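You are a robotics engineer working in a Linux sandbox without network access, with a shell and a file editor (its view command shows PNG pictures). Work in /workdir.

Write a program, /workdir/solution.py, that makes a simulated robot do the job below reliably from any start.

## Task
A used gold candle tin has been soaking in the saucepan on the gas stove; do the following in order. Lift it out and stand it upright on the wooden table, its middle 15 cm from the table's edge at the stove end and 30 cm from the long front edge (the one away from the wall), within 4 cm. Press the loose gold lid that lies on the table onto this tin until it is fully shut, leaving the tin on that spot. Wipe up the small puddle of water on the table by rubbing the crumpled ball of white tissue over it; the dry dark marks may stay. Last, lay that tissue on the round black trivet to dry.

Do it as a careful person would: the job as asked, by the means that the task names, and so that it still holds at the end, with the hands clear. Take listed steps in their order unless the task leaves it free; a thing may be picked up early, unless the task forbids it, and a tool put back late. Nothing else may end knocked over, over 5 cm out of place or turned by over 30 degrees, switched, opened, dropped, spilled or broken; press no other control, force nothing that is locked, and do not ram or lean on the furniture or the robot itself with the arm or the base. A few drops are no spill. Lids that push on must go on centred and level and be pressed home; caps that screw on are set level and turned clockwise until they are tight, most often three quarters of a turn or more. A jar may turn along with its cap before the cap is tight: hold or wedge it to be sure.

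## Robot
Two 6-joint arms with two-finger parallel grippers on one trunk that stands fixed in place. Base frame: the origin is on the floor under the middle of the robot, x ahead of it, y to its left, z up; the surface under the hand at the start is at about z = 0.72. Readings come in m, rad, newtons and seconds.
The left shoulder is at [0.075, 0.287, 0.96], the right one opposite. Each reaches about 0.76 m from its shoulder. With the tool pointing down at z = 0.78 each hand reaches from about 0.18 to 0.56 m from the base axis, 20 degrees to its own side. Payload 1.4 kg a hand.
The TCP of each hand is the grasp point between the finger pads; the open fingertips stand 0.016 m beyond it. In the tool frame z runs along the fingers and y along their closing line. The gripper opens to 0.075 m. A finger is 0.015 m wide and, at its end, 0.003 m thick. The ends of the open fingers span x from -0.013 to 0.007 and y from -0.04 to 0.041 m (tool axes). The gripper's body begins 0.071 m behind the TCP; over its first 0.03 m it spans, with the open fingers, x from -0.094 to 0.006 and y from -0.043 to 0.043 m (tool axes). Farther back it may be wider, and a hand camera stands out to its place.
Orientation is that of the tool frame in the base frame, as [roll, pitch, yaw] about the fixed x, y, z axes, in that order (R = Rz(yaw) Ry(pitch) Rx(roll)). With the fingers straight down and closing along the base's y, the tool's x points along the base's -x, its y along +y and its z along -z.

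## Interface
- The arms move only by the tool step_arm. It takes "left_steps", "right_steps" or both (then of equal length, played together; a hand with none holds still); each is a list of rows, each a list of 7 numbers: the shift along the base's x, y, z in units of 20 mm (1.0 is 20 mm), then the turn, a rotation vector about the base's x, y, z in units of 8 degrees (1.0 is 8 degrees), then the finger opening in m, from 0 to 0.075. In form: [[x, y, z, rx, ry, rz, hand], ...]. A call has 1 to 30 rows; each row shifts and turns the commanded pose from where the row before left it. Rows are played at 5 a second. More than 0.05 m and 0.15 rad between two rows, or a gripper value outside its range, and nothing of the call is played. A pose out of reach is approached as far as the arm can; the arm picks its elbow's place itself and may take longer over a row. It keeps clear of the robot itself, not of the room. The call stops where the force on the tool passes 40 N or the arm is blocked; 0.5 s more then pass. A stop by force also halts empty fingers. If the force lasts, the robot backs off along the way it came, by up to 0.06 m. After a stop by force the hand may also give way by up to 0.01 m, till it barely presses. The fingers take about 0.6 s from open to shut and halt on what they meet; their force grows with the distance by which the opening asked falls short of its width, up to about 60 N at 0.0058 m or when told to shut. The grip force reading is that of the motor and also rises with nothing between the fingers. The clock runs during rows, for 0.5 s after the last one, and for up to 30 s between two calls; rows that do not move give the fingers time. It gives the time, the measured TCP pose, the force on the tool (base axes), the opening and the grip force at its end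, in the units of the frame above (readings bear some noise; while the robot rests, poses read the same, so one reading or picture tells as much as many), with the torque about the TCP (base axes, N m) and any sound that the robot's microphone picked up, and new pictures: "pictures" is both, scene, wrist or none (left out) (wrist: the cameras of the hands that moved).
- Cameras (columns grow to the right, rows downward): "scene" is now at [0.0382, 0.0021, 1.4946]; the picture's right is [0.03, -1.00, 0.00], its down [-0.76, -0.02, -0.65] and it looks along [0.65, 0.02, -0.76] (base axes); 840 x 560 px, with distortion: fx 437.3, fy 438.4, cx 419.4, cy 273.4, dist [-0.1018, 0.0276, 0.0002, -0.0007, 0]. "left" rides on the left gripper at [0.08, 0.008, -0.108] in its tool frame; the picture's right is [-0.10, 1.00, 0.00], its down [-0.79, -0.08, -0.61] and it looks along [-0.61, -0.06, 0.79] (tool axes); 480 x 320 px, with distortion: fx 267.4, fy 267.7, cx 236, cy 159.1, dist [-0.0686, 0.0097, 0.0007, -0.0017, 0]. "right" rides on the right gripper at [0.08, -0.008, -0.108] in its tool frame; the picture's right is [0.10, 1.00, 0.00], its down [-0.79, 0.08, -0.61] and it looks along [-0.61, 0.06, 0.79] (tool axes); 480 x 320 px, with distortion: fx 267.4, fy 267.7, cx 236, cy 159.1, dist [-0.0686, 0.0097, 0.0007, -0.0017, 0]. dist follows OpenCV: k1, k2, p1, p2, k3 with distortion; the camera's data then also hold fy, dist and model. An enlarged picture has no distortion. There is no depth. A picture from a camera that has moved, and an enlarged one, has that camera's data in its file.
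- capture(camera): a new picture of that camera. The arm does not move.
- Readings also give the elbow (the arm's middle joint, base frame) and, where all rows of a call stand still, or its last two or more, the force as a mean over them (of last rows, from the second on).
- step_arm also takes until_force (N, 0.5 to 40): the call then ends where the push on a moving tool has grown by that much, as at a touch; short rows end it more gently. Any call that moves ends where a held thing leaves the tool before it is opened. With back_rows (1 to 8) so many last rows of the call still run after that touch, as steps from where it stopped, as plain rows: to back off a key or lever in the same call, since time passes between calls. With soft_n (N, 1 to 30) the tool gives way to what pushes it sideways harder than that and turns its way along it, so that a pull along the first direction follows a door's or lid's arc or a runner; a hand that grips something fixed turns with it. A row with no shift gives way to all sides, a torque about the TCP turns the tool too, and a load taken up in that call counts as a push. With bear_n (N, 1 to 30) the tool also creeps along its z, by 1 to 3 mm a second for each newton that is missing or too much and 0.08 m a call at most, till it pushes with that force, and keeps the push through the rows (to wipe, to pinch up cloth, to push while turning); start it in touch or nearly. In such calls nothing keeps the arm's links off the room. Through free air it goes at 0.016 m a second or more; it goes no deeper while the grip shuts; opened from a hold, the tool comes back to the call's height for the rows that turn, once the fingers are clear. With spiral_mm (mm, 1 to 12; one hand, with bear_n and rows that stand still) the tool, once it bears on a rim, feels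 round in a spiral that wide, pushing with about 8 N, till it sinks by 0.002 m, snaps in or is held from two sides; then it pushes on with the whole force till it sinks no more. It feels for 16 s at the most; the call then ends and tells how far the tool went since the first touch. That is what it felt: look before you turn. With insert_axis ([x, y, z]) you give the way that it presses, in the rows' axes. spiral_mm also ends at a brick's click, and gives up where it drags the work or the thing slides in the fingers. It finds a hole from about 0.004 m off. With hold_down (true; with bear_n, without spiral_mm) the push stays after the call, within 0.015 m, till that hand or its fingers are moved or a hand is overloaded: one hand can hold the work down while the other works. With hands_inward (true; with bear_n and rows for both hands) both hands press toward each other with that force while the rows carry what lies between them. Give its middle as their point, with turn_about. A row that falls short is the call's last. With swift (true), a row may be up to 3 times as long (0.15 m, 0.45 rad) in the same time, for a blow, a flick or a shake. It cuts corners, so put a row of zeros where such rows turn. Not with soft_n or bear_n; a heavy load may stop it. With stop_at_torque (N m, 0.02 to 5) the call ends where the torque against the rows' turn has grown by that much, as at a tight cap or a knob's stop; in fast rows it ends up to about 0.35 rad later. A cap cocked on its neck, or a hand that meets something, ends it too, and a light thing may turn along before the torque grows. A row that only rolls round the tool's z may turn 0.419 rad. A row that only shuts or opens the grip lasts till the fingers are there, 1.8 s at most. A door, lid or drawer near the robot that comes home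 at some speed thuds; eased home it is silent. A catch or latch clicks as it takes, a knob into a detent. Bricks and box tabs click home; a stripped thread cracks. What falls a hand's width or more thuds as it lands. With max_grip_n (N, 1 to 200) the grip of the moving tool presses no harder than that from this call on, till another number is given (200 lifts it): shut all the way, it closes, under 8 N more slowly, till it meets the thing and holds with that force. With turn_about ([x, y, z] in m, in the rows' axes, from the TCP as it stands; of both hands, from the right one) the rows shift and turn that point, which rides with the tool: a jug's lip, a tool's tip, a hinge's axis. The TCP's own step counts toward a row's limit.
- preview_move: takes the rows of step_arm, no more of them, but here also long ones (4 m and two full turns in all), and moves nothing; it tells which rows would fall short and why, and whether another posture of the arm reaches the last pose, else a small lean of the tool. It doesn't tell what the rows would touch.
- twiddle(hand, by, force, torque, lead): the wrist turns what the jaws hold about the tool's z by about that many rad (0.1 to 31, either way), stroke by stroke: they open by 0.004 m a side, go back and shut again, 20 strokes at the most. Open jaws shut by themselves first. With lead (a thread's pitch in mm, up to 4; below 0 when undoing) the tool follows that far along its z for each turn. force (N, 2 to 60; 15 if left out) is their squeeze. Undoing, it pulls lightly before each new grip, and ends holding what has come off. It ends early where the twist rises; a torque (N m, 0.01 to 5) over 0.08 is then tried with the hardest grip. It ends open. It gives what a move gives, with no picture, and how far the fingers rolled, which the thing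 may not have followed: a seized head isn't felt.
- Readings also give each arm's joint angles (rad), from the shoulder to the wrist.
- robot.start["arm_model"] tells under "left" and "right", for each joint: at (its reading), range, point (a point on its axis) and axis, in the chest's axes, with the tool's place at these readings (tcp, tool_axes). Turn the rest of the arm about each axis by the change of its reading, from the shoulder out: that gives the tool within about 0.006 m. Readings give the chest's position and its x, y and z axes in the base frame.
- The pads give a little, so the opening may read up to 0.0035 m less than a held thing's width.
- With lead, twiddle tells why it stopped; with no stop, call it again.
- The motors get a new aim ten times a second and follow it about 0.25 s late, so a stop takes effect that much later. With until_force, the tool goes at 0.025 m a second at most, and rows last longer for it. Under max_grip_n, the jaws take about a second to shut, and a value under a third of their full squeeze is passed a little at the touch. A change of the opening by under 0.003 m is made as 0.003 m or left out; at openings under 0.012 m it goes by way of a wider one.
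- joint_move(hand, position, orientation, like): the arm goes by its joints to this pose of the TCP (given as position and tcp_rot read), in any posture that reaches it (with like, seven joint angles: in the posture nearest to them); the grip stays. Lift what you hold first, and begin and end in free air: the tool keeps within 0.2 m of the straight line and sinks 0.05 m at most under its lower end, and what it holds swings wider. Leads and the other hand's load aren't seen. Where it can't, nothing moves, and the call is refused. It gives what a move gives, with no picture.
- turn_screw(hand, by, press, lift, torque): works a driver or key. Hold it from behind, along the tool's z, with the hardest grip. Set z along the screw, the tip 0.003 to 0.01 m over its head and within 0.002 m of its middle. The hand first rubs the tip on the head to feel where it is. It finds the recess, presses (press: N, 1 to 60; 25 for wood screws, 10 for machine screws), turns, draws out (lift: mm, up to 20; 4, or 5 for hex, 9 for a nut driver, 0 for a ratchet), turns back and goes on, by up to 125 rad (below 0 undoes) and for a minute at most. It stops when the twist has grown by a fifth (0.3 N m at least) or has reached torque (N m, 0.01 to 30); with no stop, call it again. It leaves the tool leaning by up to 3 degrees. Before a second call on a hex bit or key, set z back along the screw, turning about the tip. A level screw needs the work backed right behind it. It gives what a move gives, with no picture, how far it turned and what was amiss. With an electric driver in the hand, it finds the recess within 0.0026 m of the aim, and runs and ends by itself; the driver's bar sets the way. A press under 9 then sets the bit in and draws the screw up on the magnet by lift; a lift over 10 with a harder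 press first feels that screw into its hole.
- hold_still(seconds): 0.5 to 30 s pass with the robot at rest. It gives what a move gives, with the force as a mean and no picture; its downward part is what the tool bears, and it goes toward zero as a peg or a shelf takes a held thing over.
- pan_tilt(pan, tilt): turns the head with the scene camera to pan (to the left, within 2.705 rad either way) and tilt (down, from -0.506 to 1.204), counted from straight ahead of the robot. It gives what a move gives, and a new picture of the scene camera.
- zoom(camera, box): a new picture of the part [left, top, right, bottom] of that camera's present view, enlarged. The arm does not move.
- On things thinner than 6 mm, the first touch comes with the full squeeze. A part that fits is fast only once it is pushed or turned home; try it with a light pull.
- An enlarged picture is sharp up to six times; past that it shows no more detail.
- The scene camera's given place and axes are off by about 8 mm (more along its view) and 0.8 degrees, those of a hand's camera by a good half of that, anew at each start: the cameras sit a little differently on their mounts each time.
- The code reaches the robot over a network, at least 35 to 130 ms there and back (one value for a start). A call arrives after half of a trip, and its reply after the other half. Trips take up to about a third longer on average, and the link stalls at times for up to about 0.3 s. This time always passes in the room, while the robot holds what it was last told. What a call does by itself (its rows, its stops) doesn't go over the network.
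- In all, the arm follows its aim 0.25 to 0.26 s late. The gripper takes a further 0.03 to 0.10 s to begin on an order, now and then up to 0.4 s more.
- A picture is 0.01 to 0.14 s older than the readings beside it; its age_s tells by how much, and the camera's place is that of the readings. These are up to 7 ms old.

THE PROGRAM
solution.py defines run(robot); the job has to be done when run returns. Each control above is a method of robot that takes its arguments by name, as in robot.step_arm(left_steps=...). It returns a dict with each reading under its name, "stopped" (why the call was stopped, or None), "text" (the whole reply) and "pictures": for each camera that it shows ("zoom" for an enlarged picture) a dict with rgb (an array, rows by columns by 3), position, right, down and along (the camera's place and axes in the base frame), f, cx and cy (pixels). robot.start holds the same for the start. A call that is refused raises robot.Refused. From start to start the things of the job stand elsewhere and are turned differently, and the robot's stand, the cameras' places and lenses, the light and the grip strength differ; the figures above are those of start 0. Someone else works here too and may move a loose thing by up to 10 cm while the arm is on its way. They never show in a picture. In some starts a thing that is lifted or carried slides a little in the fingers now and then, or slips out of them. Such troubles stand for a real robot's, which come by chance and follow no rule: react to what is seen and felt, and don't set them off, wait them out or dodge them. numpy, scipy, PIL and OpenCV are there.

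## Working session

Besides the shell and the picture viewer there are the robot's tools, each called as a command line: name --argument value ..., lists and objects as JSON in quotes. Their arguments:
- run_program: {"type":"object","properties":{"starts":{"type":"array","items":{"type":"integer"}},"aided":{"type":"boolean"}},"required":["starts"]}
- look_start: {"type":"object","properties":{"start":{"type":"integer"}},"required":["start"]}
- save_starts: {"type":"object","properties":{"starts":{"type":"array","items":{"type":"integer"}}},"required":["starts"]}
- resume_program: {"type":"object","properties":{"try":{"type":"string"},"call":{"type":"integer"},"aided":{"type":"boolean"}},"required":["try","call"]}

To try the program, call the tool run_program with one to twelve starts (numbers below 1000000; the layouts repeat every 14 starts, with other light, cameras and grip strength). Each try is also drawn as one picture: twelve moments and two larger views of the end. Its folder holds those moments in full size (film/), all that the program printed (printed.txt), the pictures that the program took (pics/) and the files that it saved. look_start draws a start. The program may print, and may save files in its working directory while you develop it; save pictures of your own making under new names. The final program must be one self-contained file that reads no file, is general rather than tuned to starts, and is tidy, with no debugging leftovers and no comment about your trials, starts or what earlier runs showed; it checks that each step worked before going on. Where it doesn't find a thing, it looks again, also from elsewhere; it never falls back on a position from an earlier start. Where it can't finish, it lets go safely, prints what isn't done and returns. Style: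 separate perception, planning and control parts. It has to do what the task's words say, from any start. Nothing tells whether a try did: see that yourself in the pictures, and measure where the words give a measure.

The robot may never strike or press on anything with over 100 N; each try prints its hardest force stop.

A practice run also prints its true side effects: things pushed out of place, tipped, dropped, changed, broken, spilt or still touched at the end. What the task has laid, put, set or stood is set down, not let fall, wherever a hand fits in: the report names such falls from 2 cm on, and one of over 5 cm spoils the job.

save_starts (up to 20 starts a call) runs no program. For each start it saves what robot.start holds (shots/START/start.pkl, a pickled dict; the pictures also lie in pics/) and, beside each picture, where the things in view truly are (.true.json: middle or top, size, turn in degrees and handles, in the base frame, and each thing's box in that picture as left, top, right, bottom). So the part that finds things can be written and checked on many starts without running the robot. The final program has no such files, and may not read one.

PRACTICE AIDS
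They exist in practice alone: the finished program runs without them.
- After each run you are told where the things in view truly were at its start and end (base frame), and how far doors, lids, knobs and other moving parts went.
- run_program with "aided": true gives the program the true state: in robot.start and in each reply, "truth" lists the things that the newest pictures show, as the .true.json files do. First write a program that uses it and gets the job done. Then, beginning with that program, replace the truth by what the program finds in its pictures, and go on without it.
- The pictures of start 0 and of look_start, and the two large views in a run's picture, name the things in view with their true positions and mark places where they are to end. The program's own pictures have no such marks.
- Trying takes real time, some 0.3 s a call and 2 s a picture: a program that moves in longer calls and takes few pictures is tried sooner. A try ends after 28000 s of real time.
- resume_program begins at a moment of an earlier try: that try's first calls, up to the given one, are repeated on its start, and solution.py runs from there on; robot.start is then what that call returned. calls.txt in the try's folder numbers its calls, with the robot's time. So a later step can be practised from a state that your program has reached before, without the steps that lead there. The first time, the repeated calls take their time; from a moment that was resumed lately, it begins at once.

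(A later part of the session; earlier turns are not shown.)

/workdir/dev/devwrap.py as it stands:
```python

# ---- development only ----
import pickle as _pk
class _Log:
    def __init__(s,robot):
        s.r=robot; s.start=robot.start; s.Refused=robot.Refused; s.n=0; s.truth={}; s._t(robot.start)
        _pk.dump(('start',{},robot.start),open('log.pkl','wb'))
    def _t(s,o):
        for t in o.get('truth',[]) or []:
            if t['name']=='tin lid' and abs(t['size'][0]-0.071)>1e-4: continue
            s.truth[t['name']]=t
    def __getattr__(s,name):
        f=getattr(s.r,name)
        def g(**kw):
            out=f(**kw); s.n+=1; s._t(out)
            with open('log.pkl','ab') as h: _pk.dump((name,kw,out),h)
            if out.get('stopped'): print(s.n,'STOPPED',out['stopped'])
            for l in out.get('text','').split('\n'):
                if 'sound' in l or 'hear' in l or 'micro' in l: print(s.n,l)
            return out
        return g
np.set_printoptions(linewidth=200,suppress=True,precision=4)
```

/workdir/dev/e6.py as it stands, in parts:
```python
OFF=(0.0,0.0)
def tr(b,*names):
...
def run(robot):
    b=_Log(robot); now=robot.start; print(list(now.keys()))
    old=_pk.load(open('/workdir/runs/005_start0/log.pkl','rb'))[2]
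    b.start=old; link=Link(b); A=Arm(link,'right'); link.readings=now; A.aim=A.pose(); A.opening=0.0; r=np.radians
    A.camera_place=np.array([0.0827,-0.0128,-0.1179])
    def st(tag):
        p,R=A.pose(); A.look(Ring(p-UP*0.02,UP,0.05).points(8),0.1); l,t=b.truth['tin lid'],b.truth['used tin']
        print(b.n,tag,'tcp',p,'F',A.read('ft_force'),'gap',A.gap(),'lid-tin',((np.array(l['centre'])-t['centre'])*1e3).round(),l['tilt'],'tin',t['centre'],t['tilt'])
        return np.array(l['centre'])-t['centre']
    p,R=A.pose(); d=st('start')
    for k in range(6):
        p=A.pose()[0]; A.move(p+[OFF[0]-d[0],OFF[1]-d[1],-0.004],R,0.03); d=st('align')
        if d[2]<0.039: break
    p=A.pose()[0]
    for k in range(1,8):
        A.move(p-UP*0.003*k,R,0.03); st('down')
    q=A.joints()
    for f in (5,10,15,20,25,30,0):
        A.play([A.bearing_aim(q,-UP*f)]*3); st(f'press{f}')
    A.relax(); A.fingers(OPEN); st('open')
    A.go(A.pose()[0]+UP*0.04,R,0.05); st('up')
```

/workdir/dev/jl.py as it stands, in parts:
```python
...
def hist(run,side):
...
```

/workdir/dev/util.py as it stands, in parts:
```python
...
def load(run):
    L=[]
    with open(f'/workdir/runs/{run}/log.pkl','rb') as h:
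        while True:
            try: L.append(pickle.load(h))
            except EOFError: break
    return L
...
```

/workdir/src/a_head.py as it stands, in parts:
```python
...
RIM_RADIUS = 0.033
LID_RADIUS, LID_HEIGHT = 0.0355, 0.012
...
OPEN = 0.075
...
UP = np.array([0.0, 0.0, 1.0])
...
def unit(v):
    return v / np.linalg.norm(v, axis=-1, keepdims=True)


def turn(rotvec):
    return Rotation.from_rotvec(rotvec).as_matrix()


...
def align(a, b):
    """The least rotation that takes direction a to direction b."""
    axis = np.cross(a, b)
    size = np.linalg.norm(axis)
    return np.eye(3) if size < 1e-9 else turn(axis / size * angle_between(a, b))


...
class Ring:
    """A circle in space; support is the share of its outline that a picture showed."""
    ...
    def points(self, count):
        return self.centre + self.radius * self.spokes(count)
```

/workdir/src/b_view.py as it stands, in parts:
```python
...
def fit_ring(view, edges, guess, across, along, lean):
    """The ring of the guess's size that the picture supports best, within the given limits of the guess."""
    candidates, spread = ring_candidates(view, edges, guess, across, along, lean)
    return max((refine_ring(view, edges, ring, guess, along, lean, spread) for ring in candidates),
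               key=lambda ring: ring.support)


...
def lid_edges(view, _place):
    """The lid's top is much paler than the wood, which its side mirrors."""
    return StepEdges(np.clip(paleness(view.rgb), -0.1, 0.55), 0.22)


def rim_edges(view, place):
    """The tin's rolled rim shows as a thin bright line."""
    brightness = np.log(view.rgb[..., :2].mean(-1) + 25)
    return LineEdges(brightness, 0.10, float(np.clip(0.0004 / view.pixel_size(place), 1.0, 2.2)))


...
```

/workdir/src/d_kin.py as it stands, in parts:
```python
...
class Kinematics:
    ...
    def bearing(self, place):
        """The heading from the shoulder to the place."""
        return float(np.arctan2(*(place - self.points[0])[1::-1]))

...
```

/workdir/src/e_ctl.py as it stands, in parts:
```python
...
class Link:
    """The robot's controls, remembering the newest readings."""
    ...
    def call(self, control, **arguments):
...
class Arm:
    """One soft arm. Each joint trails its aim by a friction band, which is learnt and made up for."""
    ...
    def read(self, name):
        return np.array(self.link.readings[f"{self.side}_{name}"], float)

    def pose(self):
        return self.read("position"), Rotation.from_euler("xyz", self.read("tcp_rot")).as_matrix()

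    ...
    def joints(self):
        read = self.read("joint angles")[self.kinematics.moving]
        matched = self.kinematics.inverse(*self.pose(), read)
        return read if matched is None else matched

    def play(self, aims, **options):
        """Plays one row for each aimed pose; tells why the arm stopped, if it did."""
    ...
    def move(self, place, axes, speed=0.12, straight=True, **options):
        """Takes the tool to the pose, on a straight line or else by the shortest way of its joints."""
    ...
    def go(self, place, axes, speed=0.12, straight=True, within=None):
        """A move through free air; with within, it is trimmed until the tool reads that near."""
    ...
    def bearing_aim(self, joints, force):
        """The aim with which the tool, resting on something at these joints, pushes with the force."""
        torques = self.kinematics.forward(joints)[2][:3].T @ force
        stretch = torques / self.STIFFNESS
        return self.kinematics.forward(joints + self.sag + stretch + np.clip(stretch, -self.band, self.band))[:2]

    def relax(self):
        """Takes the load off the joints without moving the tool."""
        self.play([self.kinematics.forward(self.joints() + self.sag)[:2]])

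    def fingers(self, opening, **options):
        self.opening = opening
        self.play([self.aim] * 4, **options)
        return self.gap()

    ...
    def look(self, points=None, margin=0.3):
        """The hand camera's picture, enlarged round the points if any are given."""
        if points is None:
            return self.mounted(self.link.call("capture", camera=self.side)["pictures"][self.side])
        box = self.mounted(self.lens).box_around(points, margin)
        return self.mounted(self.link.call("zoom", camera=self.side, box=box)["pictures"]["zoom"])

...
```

```bash
cd /workdir; python3 - <<'E'
import sys; sys.path.insert(0,'dev')
from util import *
L=load('007_start0'); o=L[24][2]; print({k:v for k,v in o.items() if k not in('text','truth','pictures') and not k.startswith('left')})
E
cd dev; python3 - <<'E'
from jl import *
for n,k,q,dq,lag,tau,da in hist('007_start0','right')[:12]: print(n,k,'daim',(da*1e3).round()[:4],'dq',(dq*1e3).round()[:4],'lag',(lag*1e3).round(),'tau',tau.round(1)[:4])
E
cd ..; python3 - <<'E'
s=open('dev/e6.py').read()
s=s.replace("OFF=(0.0,0.0)","OFF=(-0.0018,0.0036)")
a=s.index("    for k in range(1,8):")
s=s[:a]+'''    for k in range(1,5):
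        A.move(p-UP*0.004*k,R,0.03); st('down')
    q=A.joints()
    for f in (3,6,10,15,0):
        A.play([A.bearing_aim(q,-UP*f)]*3); st(f'press{f}')
    A.relax(); A.fingers(OPEN); st('open')
    A.go(A.pose()[0]+UP*0.04,R,0.05); st('up')
'''
open('dev/e6.py','w').write(s)
E
cat src/a_head.py src/b_view.py src/d_kin.py src/e_ctl.py dev/devwrap.py dev/e6.py > solution.py
```

```text
{'stopped': None, 'time': 93.0, 'right_position': [0.4429, -0.0881, 0.7781], 'right_tcp_rot': [3.138, 0.464, -2.645], 'right_ft_force': [-3.4, -2.0, 16.9], 'right_mean force': [-3.88, -2.01, 17.08], 'right_moment': [0.01, 0.07, 0.01], 'right_finger_gap': 0.0692, 'right_grip_force': 23.0, 'right_joint angles': [0.504, 0.628, 0.0, 1.874, 0.175, 1.569, 0.005], 'right_elbow': [0.213, -0.2149, 1.174], "right joints allow a turn about the tool's z of": [2.094, -2.094], 'chest position': [-0.0004, -0.0, 0.96], 'chest axes': [[1.0, 0.0, 0.0003], [0.0, 1.0, 0.0], [-0.0003, 0.0, 1.0]], 'head pan, tilt': [-0.101, 1.0], 'heard': 'snap'}
2 2 daim [ -29.  313.  252. -991.] dq [  -31.   311.   259. -1005.] lag [ 1.  3. -7. 14.  2. -2.] tau [ 0.1 -0.3  0.4  0.5]
4 2 daim [  1.  19.   0. -30.] dq [  1.  23.   2. -20.] lag [ 2. -1. -9.  4.  5. -2.] tau [-0.1  0.3  1.9  1.4]
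6 2 daim [  1.  15.  17. -27.] dq [  1.  13.  15. -39.] lag [ 1.  1. -7. 16.  6. -2.] tau [ 0.5 -0.8 -1.4 -0.7]
8 2 daim [  2.   9.   8. -17.] dq [  1.   2.   3. -10.] lag [ 3.  8. -2.  9.  2. -0.] tau [-0.2 -1.5 -1.5 -0.6]
10 2 daim [  0.   8.   3. -10.] dq [  4.  17.   5. -12.] lag [-1. -1. -5. 12. -5. -5.] tau [ 0.1 -0.2  0.2  0.3]
12 2 daim [-4.  5. -5. -8.] dq [ -2.   1.  -1. -16.] lag [-3.  2. -8. 19. -5. -8.] tau [ 0.1 -0.5 -1.1 -0.6]
14 2 daim [-0.  7. 10. -2.] dq [-2.  1.  4. -4.] lag [-1.  9. -2. 21. -1. -8.] tau [ 0.2 -0.9 -0.1  0.3]
16 3 daim [  4.   9.   2. -14.] dq [ 2.  1.  1. -4.] lag [  1.  17.  -1.  12.   3. -11.] tau [ 0.1 -1.6  0.5  0.9]
18 3 daim [ -4.  10.   2. -11.] dq [-3. -0.  2. -6.] lag [ -1.  27.  -1.   8.   1. -11.] tau [-0.1 -2.1 -0.2  0.6]
20 3 daim [  4.  12.   2. -12.] dq [  3.   4.  -1. -12.] lag [ 0. 35.  2.  8.  2. -9.] tau [ 0.1 -2.5 -0.1  0.8]
22 3 daim [-0. 13. 14. 20.] dq [-1.  1. -1.  2.] lag [ 1. 47. 16. 26.  2. -5.] tau [-0.1 -4.5 -2.  -0.1]
24 3 daim [ 0. 26. 17.  9.] dq [ 1.  4.  1. -0.] lag [ 0. 69. 32. 35.  1. -7.] tau [-0.  -6.3 -2.8 -0.2]
```

resume_program --try "005_start0" --call 58 --aided true

```text
start 0: the program ran to its end; ended at 99 s after 30 calls; force stops 0; side effects: none; picture: runs/008_start0/film.png
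truly, at the start (base frame, m): used tin middle [0.389, 0.233, 0.775], turned -45.0 degrees; table middle top [0.601, -0.177, 0.72], turned -45.0 degrees; crumpled tissue middle [0.658, -0.157, 0.729], its own corners [[0.613, -0.15, 0.726], [0.663, -0.19, 0.72], [0.699, -0.158, 0.72], [0.656, -0.124, 0.721]], 61% lying open; trivet top [0.556, -0.457, 0.738], turned -122.0 degrees; saucepan middle [0.431, 0.176, 0.785], turned -57.0 degrees; tin lid middle [0.58, -0.042, 0.726], turned -45.0 degrees; gas knob middle [0.272, 0.213, 0.644], turned to -0.0 degrees (shut 0.0, open -120.0)
truly, at the end (base frame, m): used tin middle [0.453, -0.09, 0.747], turned -74.0 degrees; table middle top [0.601, -0.177, 0.72], turned -45.0 degrees; crumpled tissue middle [0.658, -0.157, 0.729], its own corners [[0.613, -0.15, 0.726], [0.663, -0.19, 0.72], [0.699, -0.158, 0.72], [0.656, -0.124, 0.721]], 61% lying open; tin lid middle [0.451, -0.084, 0.777], turned -69.0 degrees; lighter middle [0.69, -0.062, 0.726], turned -15.0 degrees; tin lid middle [0.701, 0.035, 0.751], turned -43.0 degrees; candle tin middle [0.701, 0.035, 0.738], turned -43.0 degrees; saucepan middle [0.431, 0.176, 0.785], turned -57.0 degrees; tin lid middle [0.704, 0.103, 0.769], turned -51.0 degrees; candle tin middle [0.704, 0.103, 0.747], turned -51.0 degrees; bottle cap middle [0.754, 0.054, 0.772], turned -60.0 degrees; oil bottle middle [0.754, 0.054, 0.749], turned -60.0 degrees; plastic bowl middle [0.78, -0.033, 0.742], turned -45.0 degrees; wooden stick middle [0.783, -0.025, 0.765], turned -103.0 degrees; pen cap middle [0.623, 0.198, 0.724], turned -108.0 degrees; bottle cap middle [0.692, 0.158, 0.772], turned -37.0 degrees
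truly, parts that move: gas knob turns from 0 (shut) to -120 (open) degrees: -0 at the start, -0 to -0 on the way, -0 at the end
['stopped', 'text', 'time', 'left_position', 'left_tcp_rot', 'left_ft_force', 'left_moment', 'left_finger_gap', 'left_grip_force', 'left_joint angles', 'left_elbow', 'right_position', 'right_tcp_rot', 'right_ft_force', 'right_moment', 'right_finger_gap', 'right_grip_force', 'right_joint angles', 'right_elbow', "right joints allow a turn about the tool's z of", 'chest position', 'chest axes', 'head pan, tilt', 'truth', 'pictures', 'arm_model']
1 start tcp [ 0.4428 -0.0922  0.8181] F [ 0.6 -0.4  1.4] gap 0.0692 lid-tin [ 1.  0. 61.] 1 tin [0.443, -0.092, 0.747] 0
3 align tcp [ 0.4372 -0.0897  0.8062] F [-0.4 -0.3  1.2] gap 0.0692 lid-tin [-4.  2. 49.] 0 tin [0.443, -0.092, 0.747] 0
5 align tcp [ 0.4384 -0.0876  0.7984] F [-1.4 -1.4  1.7] gap 0.0692 lid-tin [-3.  4. 41.] 0 tin [0.443, -0.092, 0.747] 0
7 align tcp [ 0.4381 -0.0885  0.7907] F [-1.6  0.6  2.1] gap 0.0692 lid-tin [-3.  4. 33.] 0 tin [0.443, -0.092, 0.747] 0
9 down tcp [ 0.4386 -0.0878  0.7901] F [3.4 1.9 7.7] gap 0.0692 lid-tin [-3.  4. 33.] 0 tin [0.443, -0.092, 0.747] 0
11 down tcp [ 0.4391 -0.0873  0.7898] F [0.  0.7 6.4] gap 0.0692 lid-tin [-3.  4. 33.] 1 tin [0.444, -0.092, 0.747] 0
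13 down tcp [ 0.444  -0.0861  0.7896] F [-1.8 -0.7  9.4] gap 0.0692 lid-tin [-3.  5. 33.] 0 tin [0.448, -0.09, 0.747] 0
15 down tcp [ 0.4441 -0.085   0.789 ] F [-3.3 -1.  11.7] gap 0.0692 lid-tin [-3.  5. 33.] 1 tin [0.449, -0.09, 0.747] 0
17 press3 tcp [ 0.4444 -0.0855  0.7891] F [-1.3  0.5 11.2] gap 0.0692 lid-tin [-3.  5. 33.] 1 tin [0.449, -0.09, 0.747] 0
19 press6 tcp [ 0.4445 -0.0855  0.7883] F [-0.8 -0.3 13.9] gap 0.0692 lid-tin [-2.  4. 33.] 1 tin [0.449, -0.089, 0.747] 0
21 press10 tcp [ 0.4444 -0.0856  0.787 ] F [-3.8 -2.3 17.5] gap 0.0692 lid-tin [-2.  4. 33.] 2 tin [0.449, -0.089, 0.747] 0
23 press15 tcp [ 0.4443 -0.0861  0.7859] F [-4.  -0.8 22.8] gap 0.0692 lid-tin [-2.  4. 32.] 3 tin [0.449, -0.089, 0.747] 0
25 press0 tcp [ 0.4472 -0.0863  0.7888] F [-2.6  0.4  3.2] gap 0.0692 lid-tin [-2.  5. 32.] 3 tin [0.45, -0.09, 0.748] 1
28 open tcp [ 0.4496 -0.0853  0.7889] F [-4.  -0.7  2.7] gap 0.075 lid-tin [-2.  5. 30.] 13 tin [0.453, -0.09, 0.749] 3
30 up tcp [ 0.4465 -0.0865  0.8216] F [-0.2  1.2 -2.2] gap 0.075 lid-tin [-2.  6. 30.] 15 tin [0.453, -0.09, 0.747] 0
```

```bash
cd /workdir; cat > dev/e6.py <<'E'
def run(robot):
    b=_Log(robot); now=robot.start
    old=_pk.load(open('/workdir/runs/005_start0/log.pkl','rb'))[2]
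    b.start=old; link=Link(b); A=Arm(link,'right'); link.readings=now; A.aim=A.pose(); A.opening=0.0; r=np.radians
    A.camera_place=np.array([0.0827,-0.0128,-0.1179]); A.sag=np.array([0,-3,-7,8,0,-2])*1e-3
    yaw=A.kinematics.bearing(A.pose()[0]); F=turn(UP*yaw)
    held=Ring(np.array([-0.0008,0.0006,0.0101]),unit(np.array([-0.4399,0.0125,-0.898])),LID_RADIUS)
    rim=Ring(np.array([0.443,-0.092,0.774]),UP,RIM_RADIUS)
    def truth():
        l,t=b.truth['tin lid'],b.truth['used tin']; return (np.array(l['centre'])-t['centre']-UP*0.033)@F*1e3
    def lidnow():
        p,R=A.pose(); return Ring(p+R@held.centre,R@held.normal,LID_RADIUS)
    def est():
        l=lidnow(); return (l.centre-l.normal*LID_HEIGHT-rim.centre)@(align(UP,rim.normal)@F)*1e3
    def goal(h,off):
        l=lidnow(); p,R=A.pose(); C=align(l.normal,rim.normal); R=C@R
        return rim.centre+rim.normal*(h+LID_HEIGHT)+F@off-R@held.centre,R
    def see(across,lean,tag):
        nonlocal rim,held
        v=A.look(np.r_[rim.points(12),lidnow().points(12)],0.15); p,R=A.pose()
        rim=fit_ring(v,rim_edges(v,rim.centre),rim,across,across,lean)
        l=fit_ring(v,lid_edges(v,None),lidnow(),0.003,0.003,0.03); held=Ring((l.centre-p)@R,l.normal@R,LID_RADIUS)
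        print(b.n,tag,'rim',rim.centre,np.degrees(rim.normal[:2]).round(1),round(rim.support,2),'held',held.centre,np.degrees(held.normal[:2]).round(1),round(l.support,2),'est',est().round(1),'true',truth().round(1))
    offs=[(0,0),(0,1.5),(0,-2),(0,2.5),(2,0),(-2,0),(3,0),(-3,0),(1,1),(0,0)]
    for i,o in enumerate(offs):
        off=np.array([o[0],o[1],0])*1e-3
        A.go(*goal(0.042,off),0.05); see(0.012,0.05,'h42')
        A.go(*goal(0.022,off),0.05); see(0.003,0.003,'h22')
        for k in range(5):
            A.go(*goal(0.005,off),0.04); e=est()
            print('     trim',e.round(1))
            if np.hypot(e[0]-o[0],e[1]-o[1])<0.8 and e[2]<8: break
        A.look(np.r_[rim.points(12),lidnow().points(12)],0.15); print('   hover est',est().round(1),'true',truth().round(1))
        s=A.sag.copy(),A.band.copy()
        A.move(*goal(-0.006,off),0.02); A.sag,A.band=s
        link.call('capture',camera='right'); print('RESULT',o,'est',est().round(1),'true',truth().round(1),A.read('ft_force'),b.truth['used tin']['centre'])
        p,R=A.pose(); A.go(p+UP*0.02,R,0.03)
E
cat src/a_head.py src/b_view.py src/d_kin.py src/e_ctl.py dev/devwrap.py dev/e6.py > solution.py
```

```text
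(no output)
```

resume_program --try "005_start0" --call 58 --aided true

```text
start 0: the program ran to its end; ended at 164 s after 93 calls; force stops 0; side effects: used tin/cap is still touched; picture: runs/009_start0/film.png
truly, at the start (base frame, m): used tin middle [0.389, 0.233, 0.775], turned -45.0 degrees; table middle top [0.601, -0.177, 0.72], turned -45.0 degrees; crumpled tissue middle [0.658, -0.157, 0.729], its own corners [[0.613, -0.15, 0.726], [0.663, -0.19, 0.72], [0.699, -0.158, 0.72], [0.656, -0.124, 0.721]], 61% lying open; trivet top [0.556, -0.457, 0.738], turned -122.0 degrees; saucepan middle [0.431, 0.176, 0.785], turned -57.0 degrees; tin lid middle [0.58, -0.042, 0.726], turned -45.0 degrees; gas knob middle [0.272, 0.213, 0.644], turned to -0.0 degrees (shut 0.0, open -120.0)
truly, at the end (base frame, m): used tin middle [0.442, -0.093, 0.747], turned -75.0 degrees; table middle top [0.601, -0.177, 0.72], turned -45.0 degrees; crumpled tissue middle [0.658, -0.157, 0.729], its own corners [[0.613, -0.15, 0.726], [0.663, -0.19, 0.72], [0.699, -0.158, 0.72], [0.656, -0.124, 0.721]], 61% lying open; tin lid middle [0.443, -0.093, 0.794], turned -72.0 degrees; lighter middle [0.69, -0.062, 0.726], turned -15.0 degrees; tin lid middle [0.701, 0.035, 0.751], turned -43.0 degrees; candle tin middle [0.701, 0.035, 0.738], turned -43.0 degrees; saucepan middle [0.431, 0.176, 0.785], turned -57.0 degrees; tin lid middle [0.704, 0.103, 0.769], turned -51.0 degrees; candle tin middle [0.704, 0.103, 0.747], turned -51.0 degrees; bottle cap middle [0.754, 0.054, 0.772], turned -60.0 degrees; plastic bowl middle [0.78, -0.033, 0.742], turned -45.0 degrees; wooden stick middle [0.783, -0.025, 0.765], turned -103.0 degrees; oil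 bottle middle [0.754, 0.054, 0.749], turned -60.0 degrees; pen cap middle [0.623, 0.198, 0.724], turned -108.0 degrees; bottle cap middle [0.692, 0.158, 0.772], turned -37.0 degrees
truly, parts that move: gas knob turns from 0 (shut) to -120 (open) degrees: -0 at the start, -0 to -0 on the way, -0 at the end; lighter button slides from 0 (shut) to 4 (open) mm: -0 at the start, -0 to -0 on the way, -0 at the end
[1.7 0.4 4.8]
   hover est [1.7 0.4 4.8] true [ 0.4 -1.4  5. ]
RESULT (2, 0) est [ 3.2 -0.8 -1.2] true [-0.1 -2.2  0. ] [-2.4 -0.6  4.7] [0.443, -0.093, 0.747]
49 h42 rim [ 0.4435 -0.0918  0.7709] [0.5 0.2] 0.67 held [-0.0004  0.0008  0.0095] [-26.8   1. ] 0.49 est [-4.2 -1.4 41.9] true [-5. -3. 42.]
51 h22 rim [ 0.4433 -0.091   0.7703] [0.5 0.2] 0.45 held [-0.0009  0.0007  0.01  ] [-26.8   0.7] 0.6 est [-2.8  0.2 21.7] true [-4.1 -1.2 22. ]
     trim [-1.8 -0.   5.6]
   hover est [-1.8 -0.   5.6] true [-3.6 -0.3  6. ]
RESULT (-2, 0) est [ 1.9  0.5 -1.5] true [-0.9  0.5 -2. ] [-1.7 -2.2  3.3] [0.443, -0.093, 0.748]
58 h42 rim [ 0.4437 -0.0915  0.7708] [ 0.3 -0.2] 0.67 held [-0.0007  0.0009  0.01  ] [-26.1   1. ] 0.51 est [ 1.7  1.1 41.4] true [ 0.  0. 42.]
60 h22 rim [ 0.4444 -0.0926  0.7699] [ 0.3 -0.1] 0.49 held [-0.0008  0.0007  0.0098] [-26.4   0.7] 0.62 est [ 2.3  0.3 22.1] true [ 0.9 -0.5 22. ]
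     trim [ 3.8 -0.   5.7]
     trim [ 3.6 -0.1  5.9]
   hover est [ 3.6 -0.1  5.9] true [ 2.6 -1.4  6. ]
RESULT (3, 0) est [ 5.7  0.  -0. ] true [ 3.1 -0.6  0. ] [-0.8 -0.6  3.9] [0.443, -0.093, 0.747]
68 h42 rim [ 0.4442 -0.0918  0.7707] [ 0.5 -0. ] 0.64 held [-0.0008  0.001   0.011 ] [-28.8   1.2] 0.51 est [-4.1 -0.4 40.3] true [-5.8 -0.3 41. ]
70 h22 rim [ 0.4452 -0.0919  0.77  ] [ 0.5 -0. ] 0.42 held [-0.0008  0.0008  0.011 ] [-29.3   1.1] 0.59 est [-6.1 -0.6 20.8] true [-7.2 -0.7 21. ]
     trim [-3.2  0.4  3.6]
   hover est [-3.2  0.4  3.6] true [-4.1 -1.2  4. ]
RESULT (-3, 0) est [ 0.3  0.  -0.9] true [-2.7 -0.8  0. ] [-0.2 -0.6  3.7] [0.444, -0.092, 0.747]
77 h42 rim [ 0.4443 -0.0903  0.7711] [ 0.2 -0.1] 0.69 held [-0.0006  0.0009  0.0108] [-29.    1.4] 0.54 est [ 0.  -1.  41.2] true [-1.8 -1.3 42. ]
79 h22 rim [ 0.4444 -0.0894  0.7705] [ 0.2 -0.1] 0.48 held [0.0011 0.0007 0.0148] [-30.6   0.9] 0.62 est [ 0.8  1.  17.6] true [-0.9  0.5 18. ]
     trim [0.9 1.  4.9]
   hover est [0.9 1.  4.9] true [-0.9  0.5  6. ]
RESULT (1, 1) est [ 4.2  0.2 -0.6] true [-0.4  1.4  1. ] [-0.5  0.1  4.2] [0.445, -0.091, 0.747]
86 h42 rim [ 0.4471 -0.0905  0.7707] [ 0.1 -0. ] 0.7 held [0.0012 0.0008 0.0148] [-30.7   1.2] 0.58 est [-1.3  1.8 41.8] true [-4.  1. 42.]
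88 h22 rim [ 0.4473 -0.0906  0.7701] [ 0.1 -0. ] 0.55 held [0.001  0.0008 0.015 ] [-30.8   1.1] 0.55 est [-0.6  0.3 23.5] true [-2.7 -0.8 24. ]
     trim [0.5 0.5 5. ]
   hover est [0.5 0.5 5. ] true [-1.8 -1.3  6. ]
RESULT (0, 0) est [ 0.4  0.1 -5.7] true [-0.5 -0.9 -5. ] [0.2 0.7 2.3] [0.444, -0.092, 0.747]
```

```bash
cd /workdir; cat runs/009_start0/printed.txt | cut -c1-190 | head -48
```

```text
2 h42 rim [ 0.4453 -0.0921  0.7704] [1.6 0.7] 0.59 held [-0.0007  0.0008  0.01  ] [-25.   1.] 0.58 est [-6.8  2.4 40.9] true [-7.1  1.6 41. ]
4 h22 rim [ 0.4455 -0.0906  0.77  ] [1.6 0.7] 0.48 held [-0.0009  0.0007  0.0102] [-25.1   0.8] 0.61 est [ 1.1  0.8 20.1] true [ 0.9 -0.5 21. ]
     trim [-0.9  1.4  1.5]
     trim [-1.4 -0.3  3.6]
     trim [0.1 0.2 5.3]
   hover est [0.1 0.2 5.3] true [-1.  -1.8  5. ]
RESULT (0, 0) est [-0.4  0.1 -7.3] true [ 0.  0. -7.] [ 0.1 -0.6  1.6] [0.443, -0.094, 0.747]
13 h42 rim [ 0.442  -0.093   0.7714] [1.  0.7] 0.66 held [-0.0007  0.0008  0.0101] [-24.5   1.1] 0.58 est [ 2.8  1.  41.1] true [ 1.4  0.4 42. ]
15 h22 rim [ 0.4429 -0.0929  0.7697] [1.1 0.7] 0.44 held [-0.001   0.0006  0.0103] [-24.7   0.8] 0.6 est [-1.7  0.7 21.3] true [-2.2  0.1 21. ]
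     trim [0.  1.6 5. ]
   hover est [0.  1.6 5. ] true [-0.9  0.5  5. ]
RESULT (0, 1.5) est [ 0.7  1.  -6.6] true [-0.9  0.5 -6. ] [ 0.2 -0.8  1.1] [0.441, -0.095, 0.747]
22 h42 rim [ 0.4426 -0.0944  0.7713] [ 0.2 -0.1] 0.69 held [-0.0007  0.0008  0.0101] [-24.4   1. ] 0.6 est [ 1.5  0.6 40.5] true [-0.9  0.5 42. ]
24 h22 rim [ 0.4433 -0.0941  0.7703] [ 0.2 -0.1] 0.43 held [-0.0009  0.0007  0.0102] [-24.5   0.9] 0.62 est [-0.8 -3.2 21.2] true [-1.9 -3.5 22. ]
     trim [ 0.7 -1.9  5.3]
   hover est [ 0.7 -1.9  5.3] true [-0.6 -3.1  6. ]
RESULT (0, -2) est [ 2.8 -2.6 -1.2] true [ 0.3 -3.6  0. ] [0.8 0.4 4.4] [0.442, -0.094, 0.747]
31 h42 rim [ 0.4432 -0.0926  0.7711] [ 0.2 -0.1] 0.64 held [-0.0006  0.0009  0.01  ] [-25.4   1. ] 0.55 est [-1.2  0.1 41.5] true [-3.6 -0.3 42. ]
33 h22 rim [ 0.443  -0.0911  0.7702] [ 0.2 -0.1] 0.46 held [-0.0009  0.0007  0.0101] [-25.6   0.8] 0.61 est [-1.6  0.5 23.3] true [-3.1  0.6 24. ]
     trim [0.1 2.6 4.9]
   hover est [0.1 2.6 4.9] true [-1.7  3.2  5. ]
RESULT (0, 2.5) est [ 1.1  2.7 -0.5] true [-0.8  2.7  1. ] [ 0.9 -0.3  5.6] [0.442, -0.094, 0.747]
40 h42 rim [ 0.4442 -0.0937  0.771 ] [ 0.4 -0.1] 0.66 held [-0.0007  0.0009  0.0099] [-25.9   1. ] 0.5 est [ 1.8  3.  41.9] true [ 0.1  2.2 42. ]
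42 h22 rim [ 0.4442 -0.0935  0.7703] [ 0.4 -0.1] 0.49 held [-0.0009  0.0007  0.0102] [-26.1   0.7] 0.61 est [ 2.2 -0.8 22.2] true [ 0.4 -1.4 23. ]
     trim [1.7 0.4 4.8]
   hover est [1.7 0.4 4.8] true [ 0.4 -1.4  5. ]
RESULT (2, 0) est [ 3.2 -0.8 -1.2] true [-0.1 -2.2  0. ] [-2.4 -0.6  4.7] [0.443, -0.093, 0.747]
49 h42 rim [ 0.4435 -0.0918  0.7709] [0.5 0.2] 0.67 held [-0.0004  0.0008  0.0095] [-26.8   1. ] 0.49 est [-4.2 -1.4 41.9] true [-5. -3. 42.]
51 h22 rim [ 0.4433 -0.091   0.7703] [0.5 0.2] 0.45 held [-0.0009  0.0007  0.01  ] [-26.8   0.7] 0.6 est [-2.8  0.2 21.7] true [-4.1 -1.2 22. ]
     trim [-1.8 -0.   5.6]
   hover est [-1.8 -0.   5.6] true [-3.6 -0.3  6. ]
RESULT (-2, 0) est [ 1.9  0.5 -1.5] true [-0.9  0.5 -2. ] [-1.7 -2.2  3.3] [0.443, -0.093, 0.748]
58 h42 rim [ 0.4437 -0.0915  0.7708] [ 0.3 -0.2] 0.67 held [-0.0007  0.0009  0.01  ] [-26.1   1. ] 0.51 est [ 1.7  1.1 41.4] true [ 0.  0. 42.]
60 h22 rim [ 0.4444 -0.0926  0.7699] [ 0.3 -0.1] 0.49 held [-0.0008  0.0007  0.0098] [-26.4   0.7] 0.62 est [ 2.3  0.3 22.1] true [ 0.9 -0.5 22. ]
     trim [ 3.8 -0.   5.7]
     trim [ 3.6 -0.1  5.9]
   hover est [ 3.6 -0.1  5.9] true [ 2.6 -1.4  6. ]
RESULT (3, 0) est [ 5.7  0.  -0. ] true [ 3.1 -0.6  0. ] [-0.8 -0.6  3.9] [0.443, -0.093, 0.747]
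68 h42 rim [ 0.4442 -0.0918  0.7707] [ 0.5 -0. ] 0.64 held [-0.0008  0.001   0.011 ] [-28.8   1.2] 0.51 est [-4.1 -0.4 40.3] true [-5.8 -0.3 41. ]
70 h22 rim [ 0.4452 -0.0919  0.77  ] [ 0.5 -0. ] 0.42 held [-0.0008  0.0008  0.011 ] [-29.3   1.1] 0.59 est [-6.1 -0.6 20.8] true [-7.2 -0.7 21. ]
     trim [-3.2  0.4  3.6]
   hover est [-3.2  0.4  3.6] true [-4.1 -1.2  4. ]
RESULT (-3, 0) est [ 0.3  0.  -0.9] true [-2.7 -0.8  0. ] [-0.2 -0.6  3.7] [0.444, -0.092, 0.747]
77 h42 rim [ 0.4443 -0.0903  0.7711] [ 0.2 -0.1] 0.69 held [-0.0006  0.0009  0.0108] [-29.    1.4] 0.54 est [ 0.  -1.  41.2] true [-1.8 -1.3 42. ]
79 h22 rim [ 0.4444 -0.0894  0.7705] [ 0.2 -0.1] 0.48 held [0.0011 0.0007 0.0148] [-30.6   0.9] 0.62 est [ 0.8  1.  17.6] true [-0.9  0.5 18. ]
     trim [0.9 1.  4.9]
   hover est [0.9 1.  4.9] true [-0.9  0.5  6. ]
RESULT (1, 1) est [ 4.2  0.2 -0.6] true [-0.4  1.4  1. ] [-0.5  0.1  4.2] [0.445, -0.091, 0.747]
```

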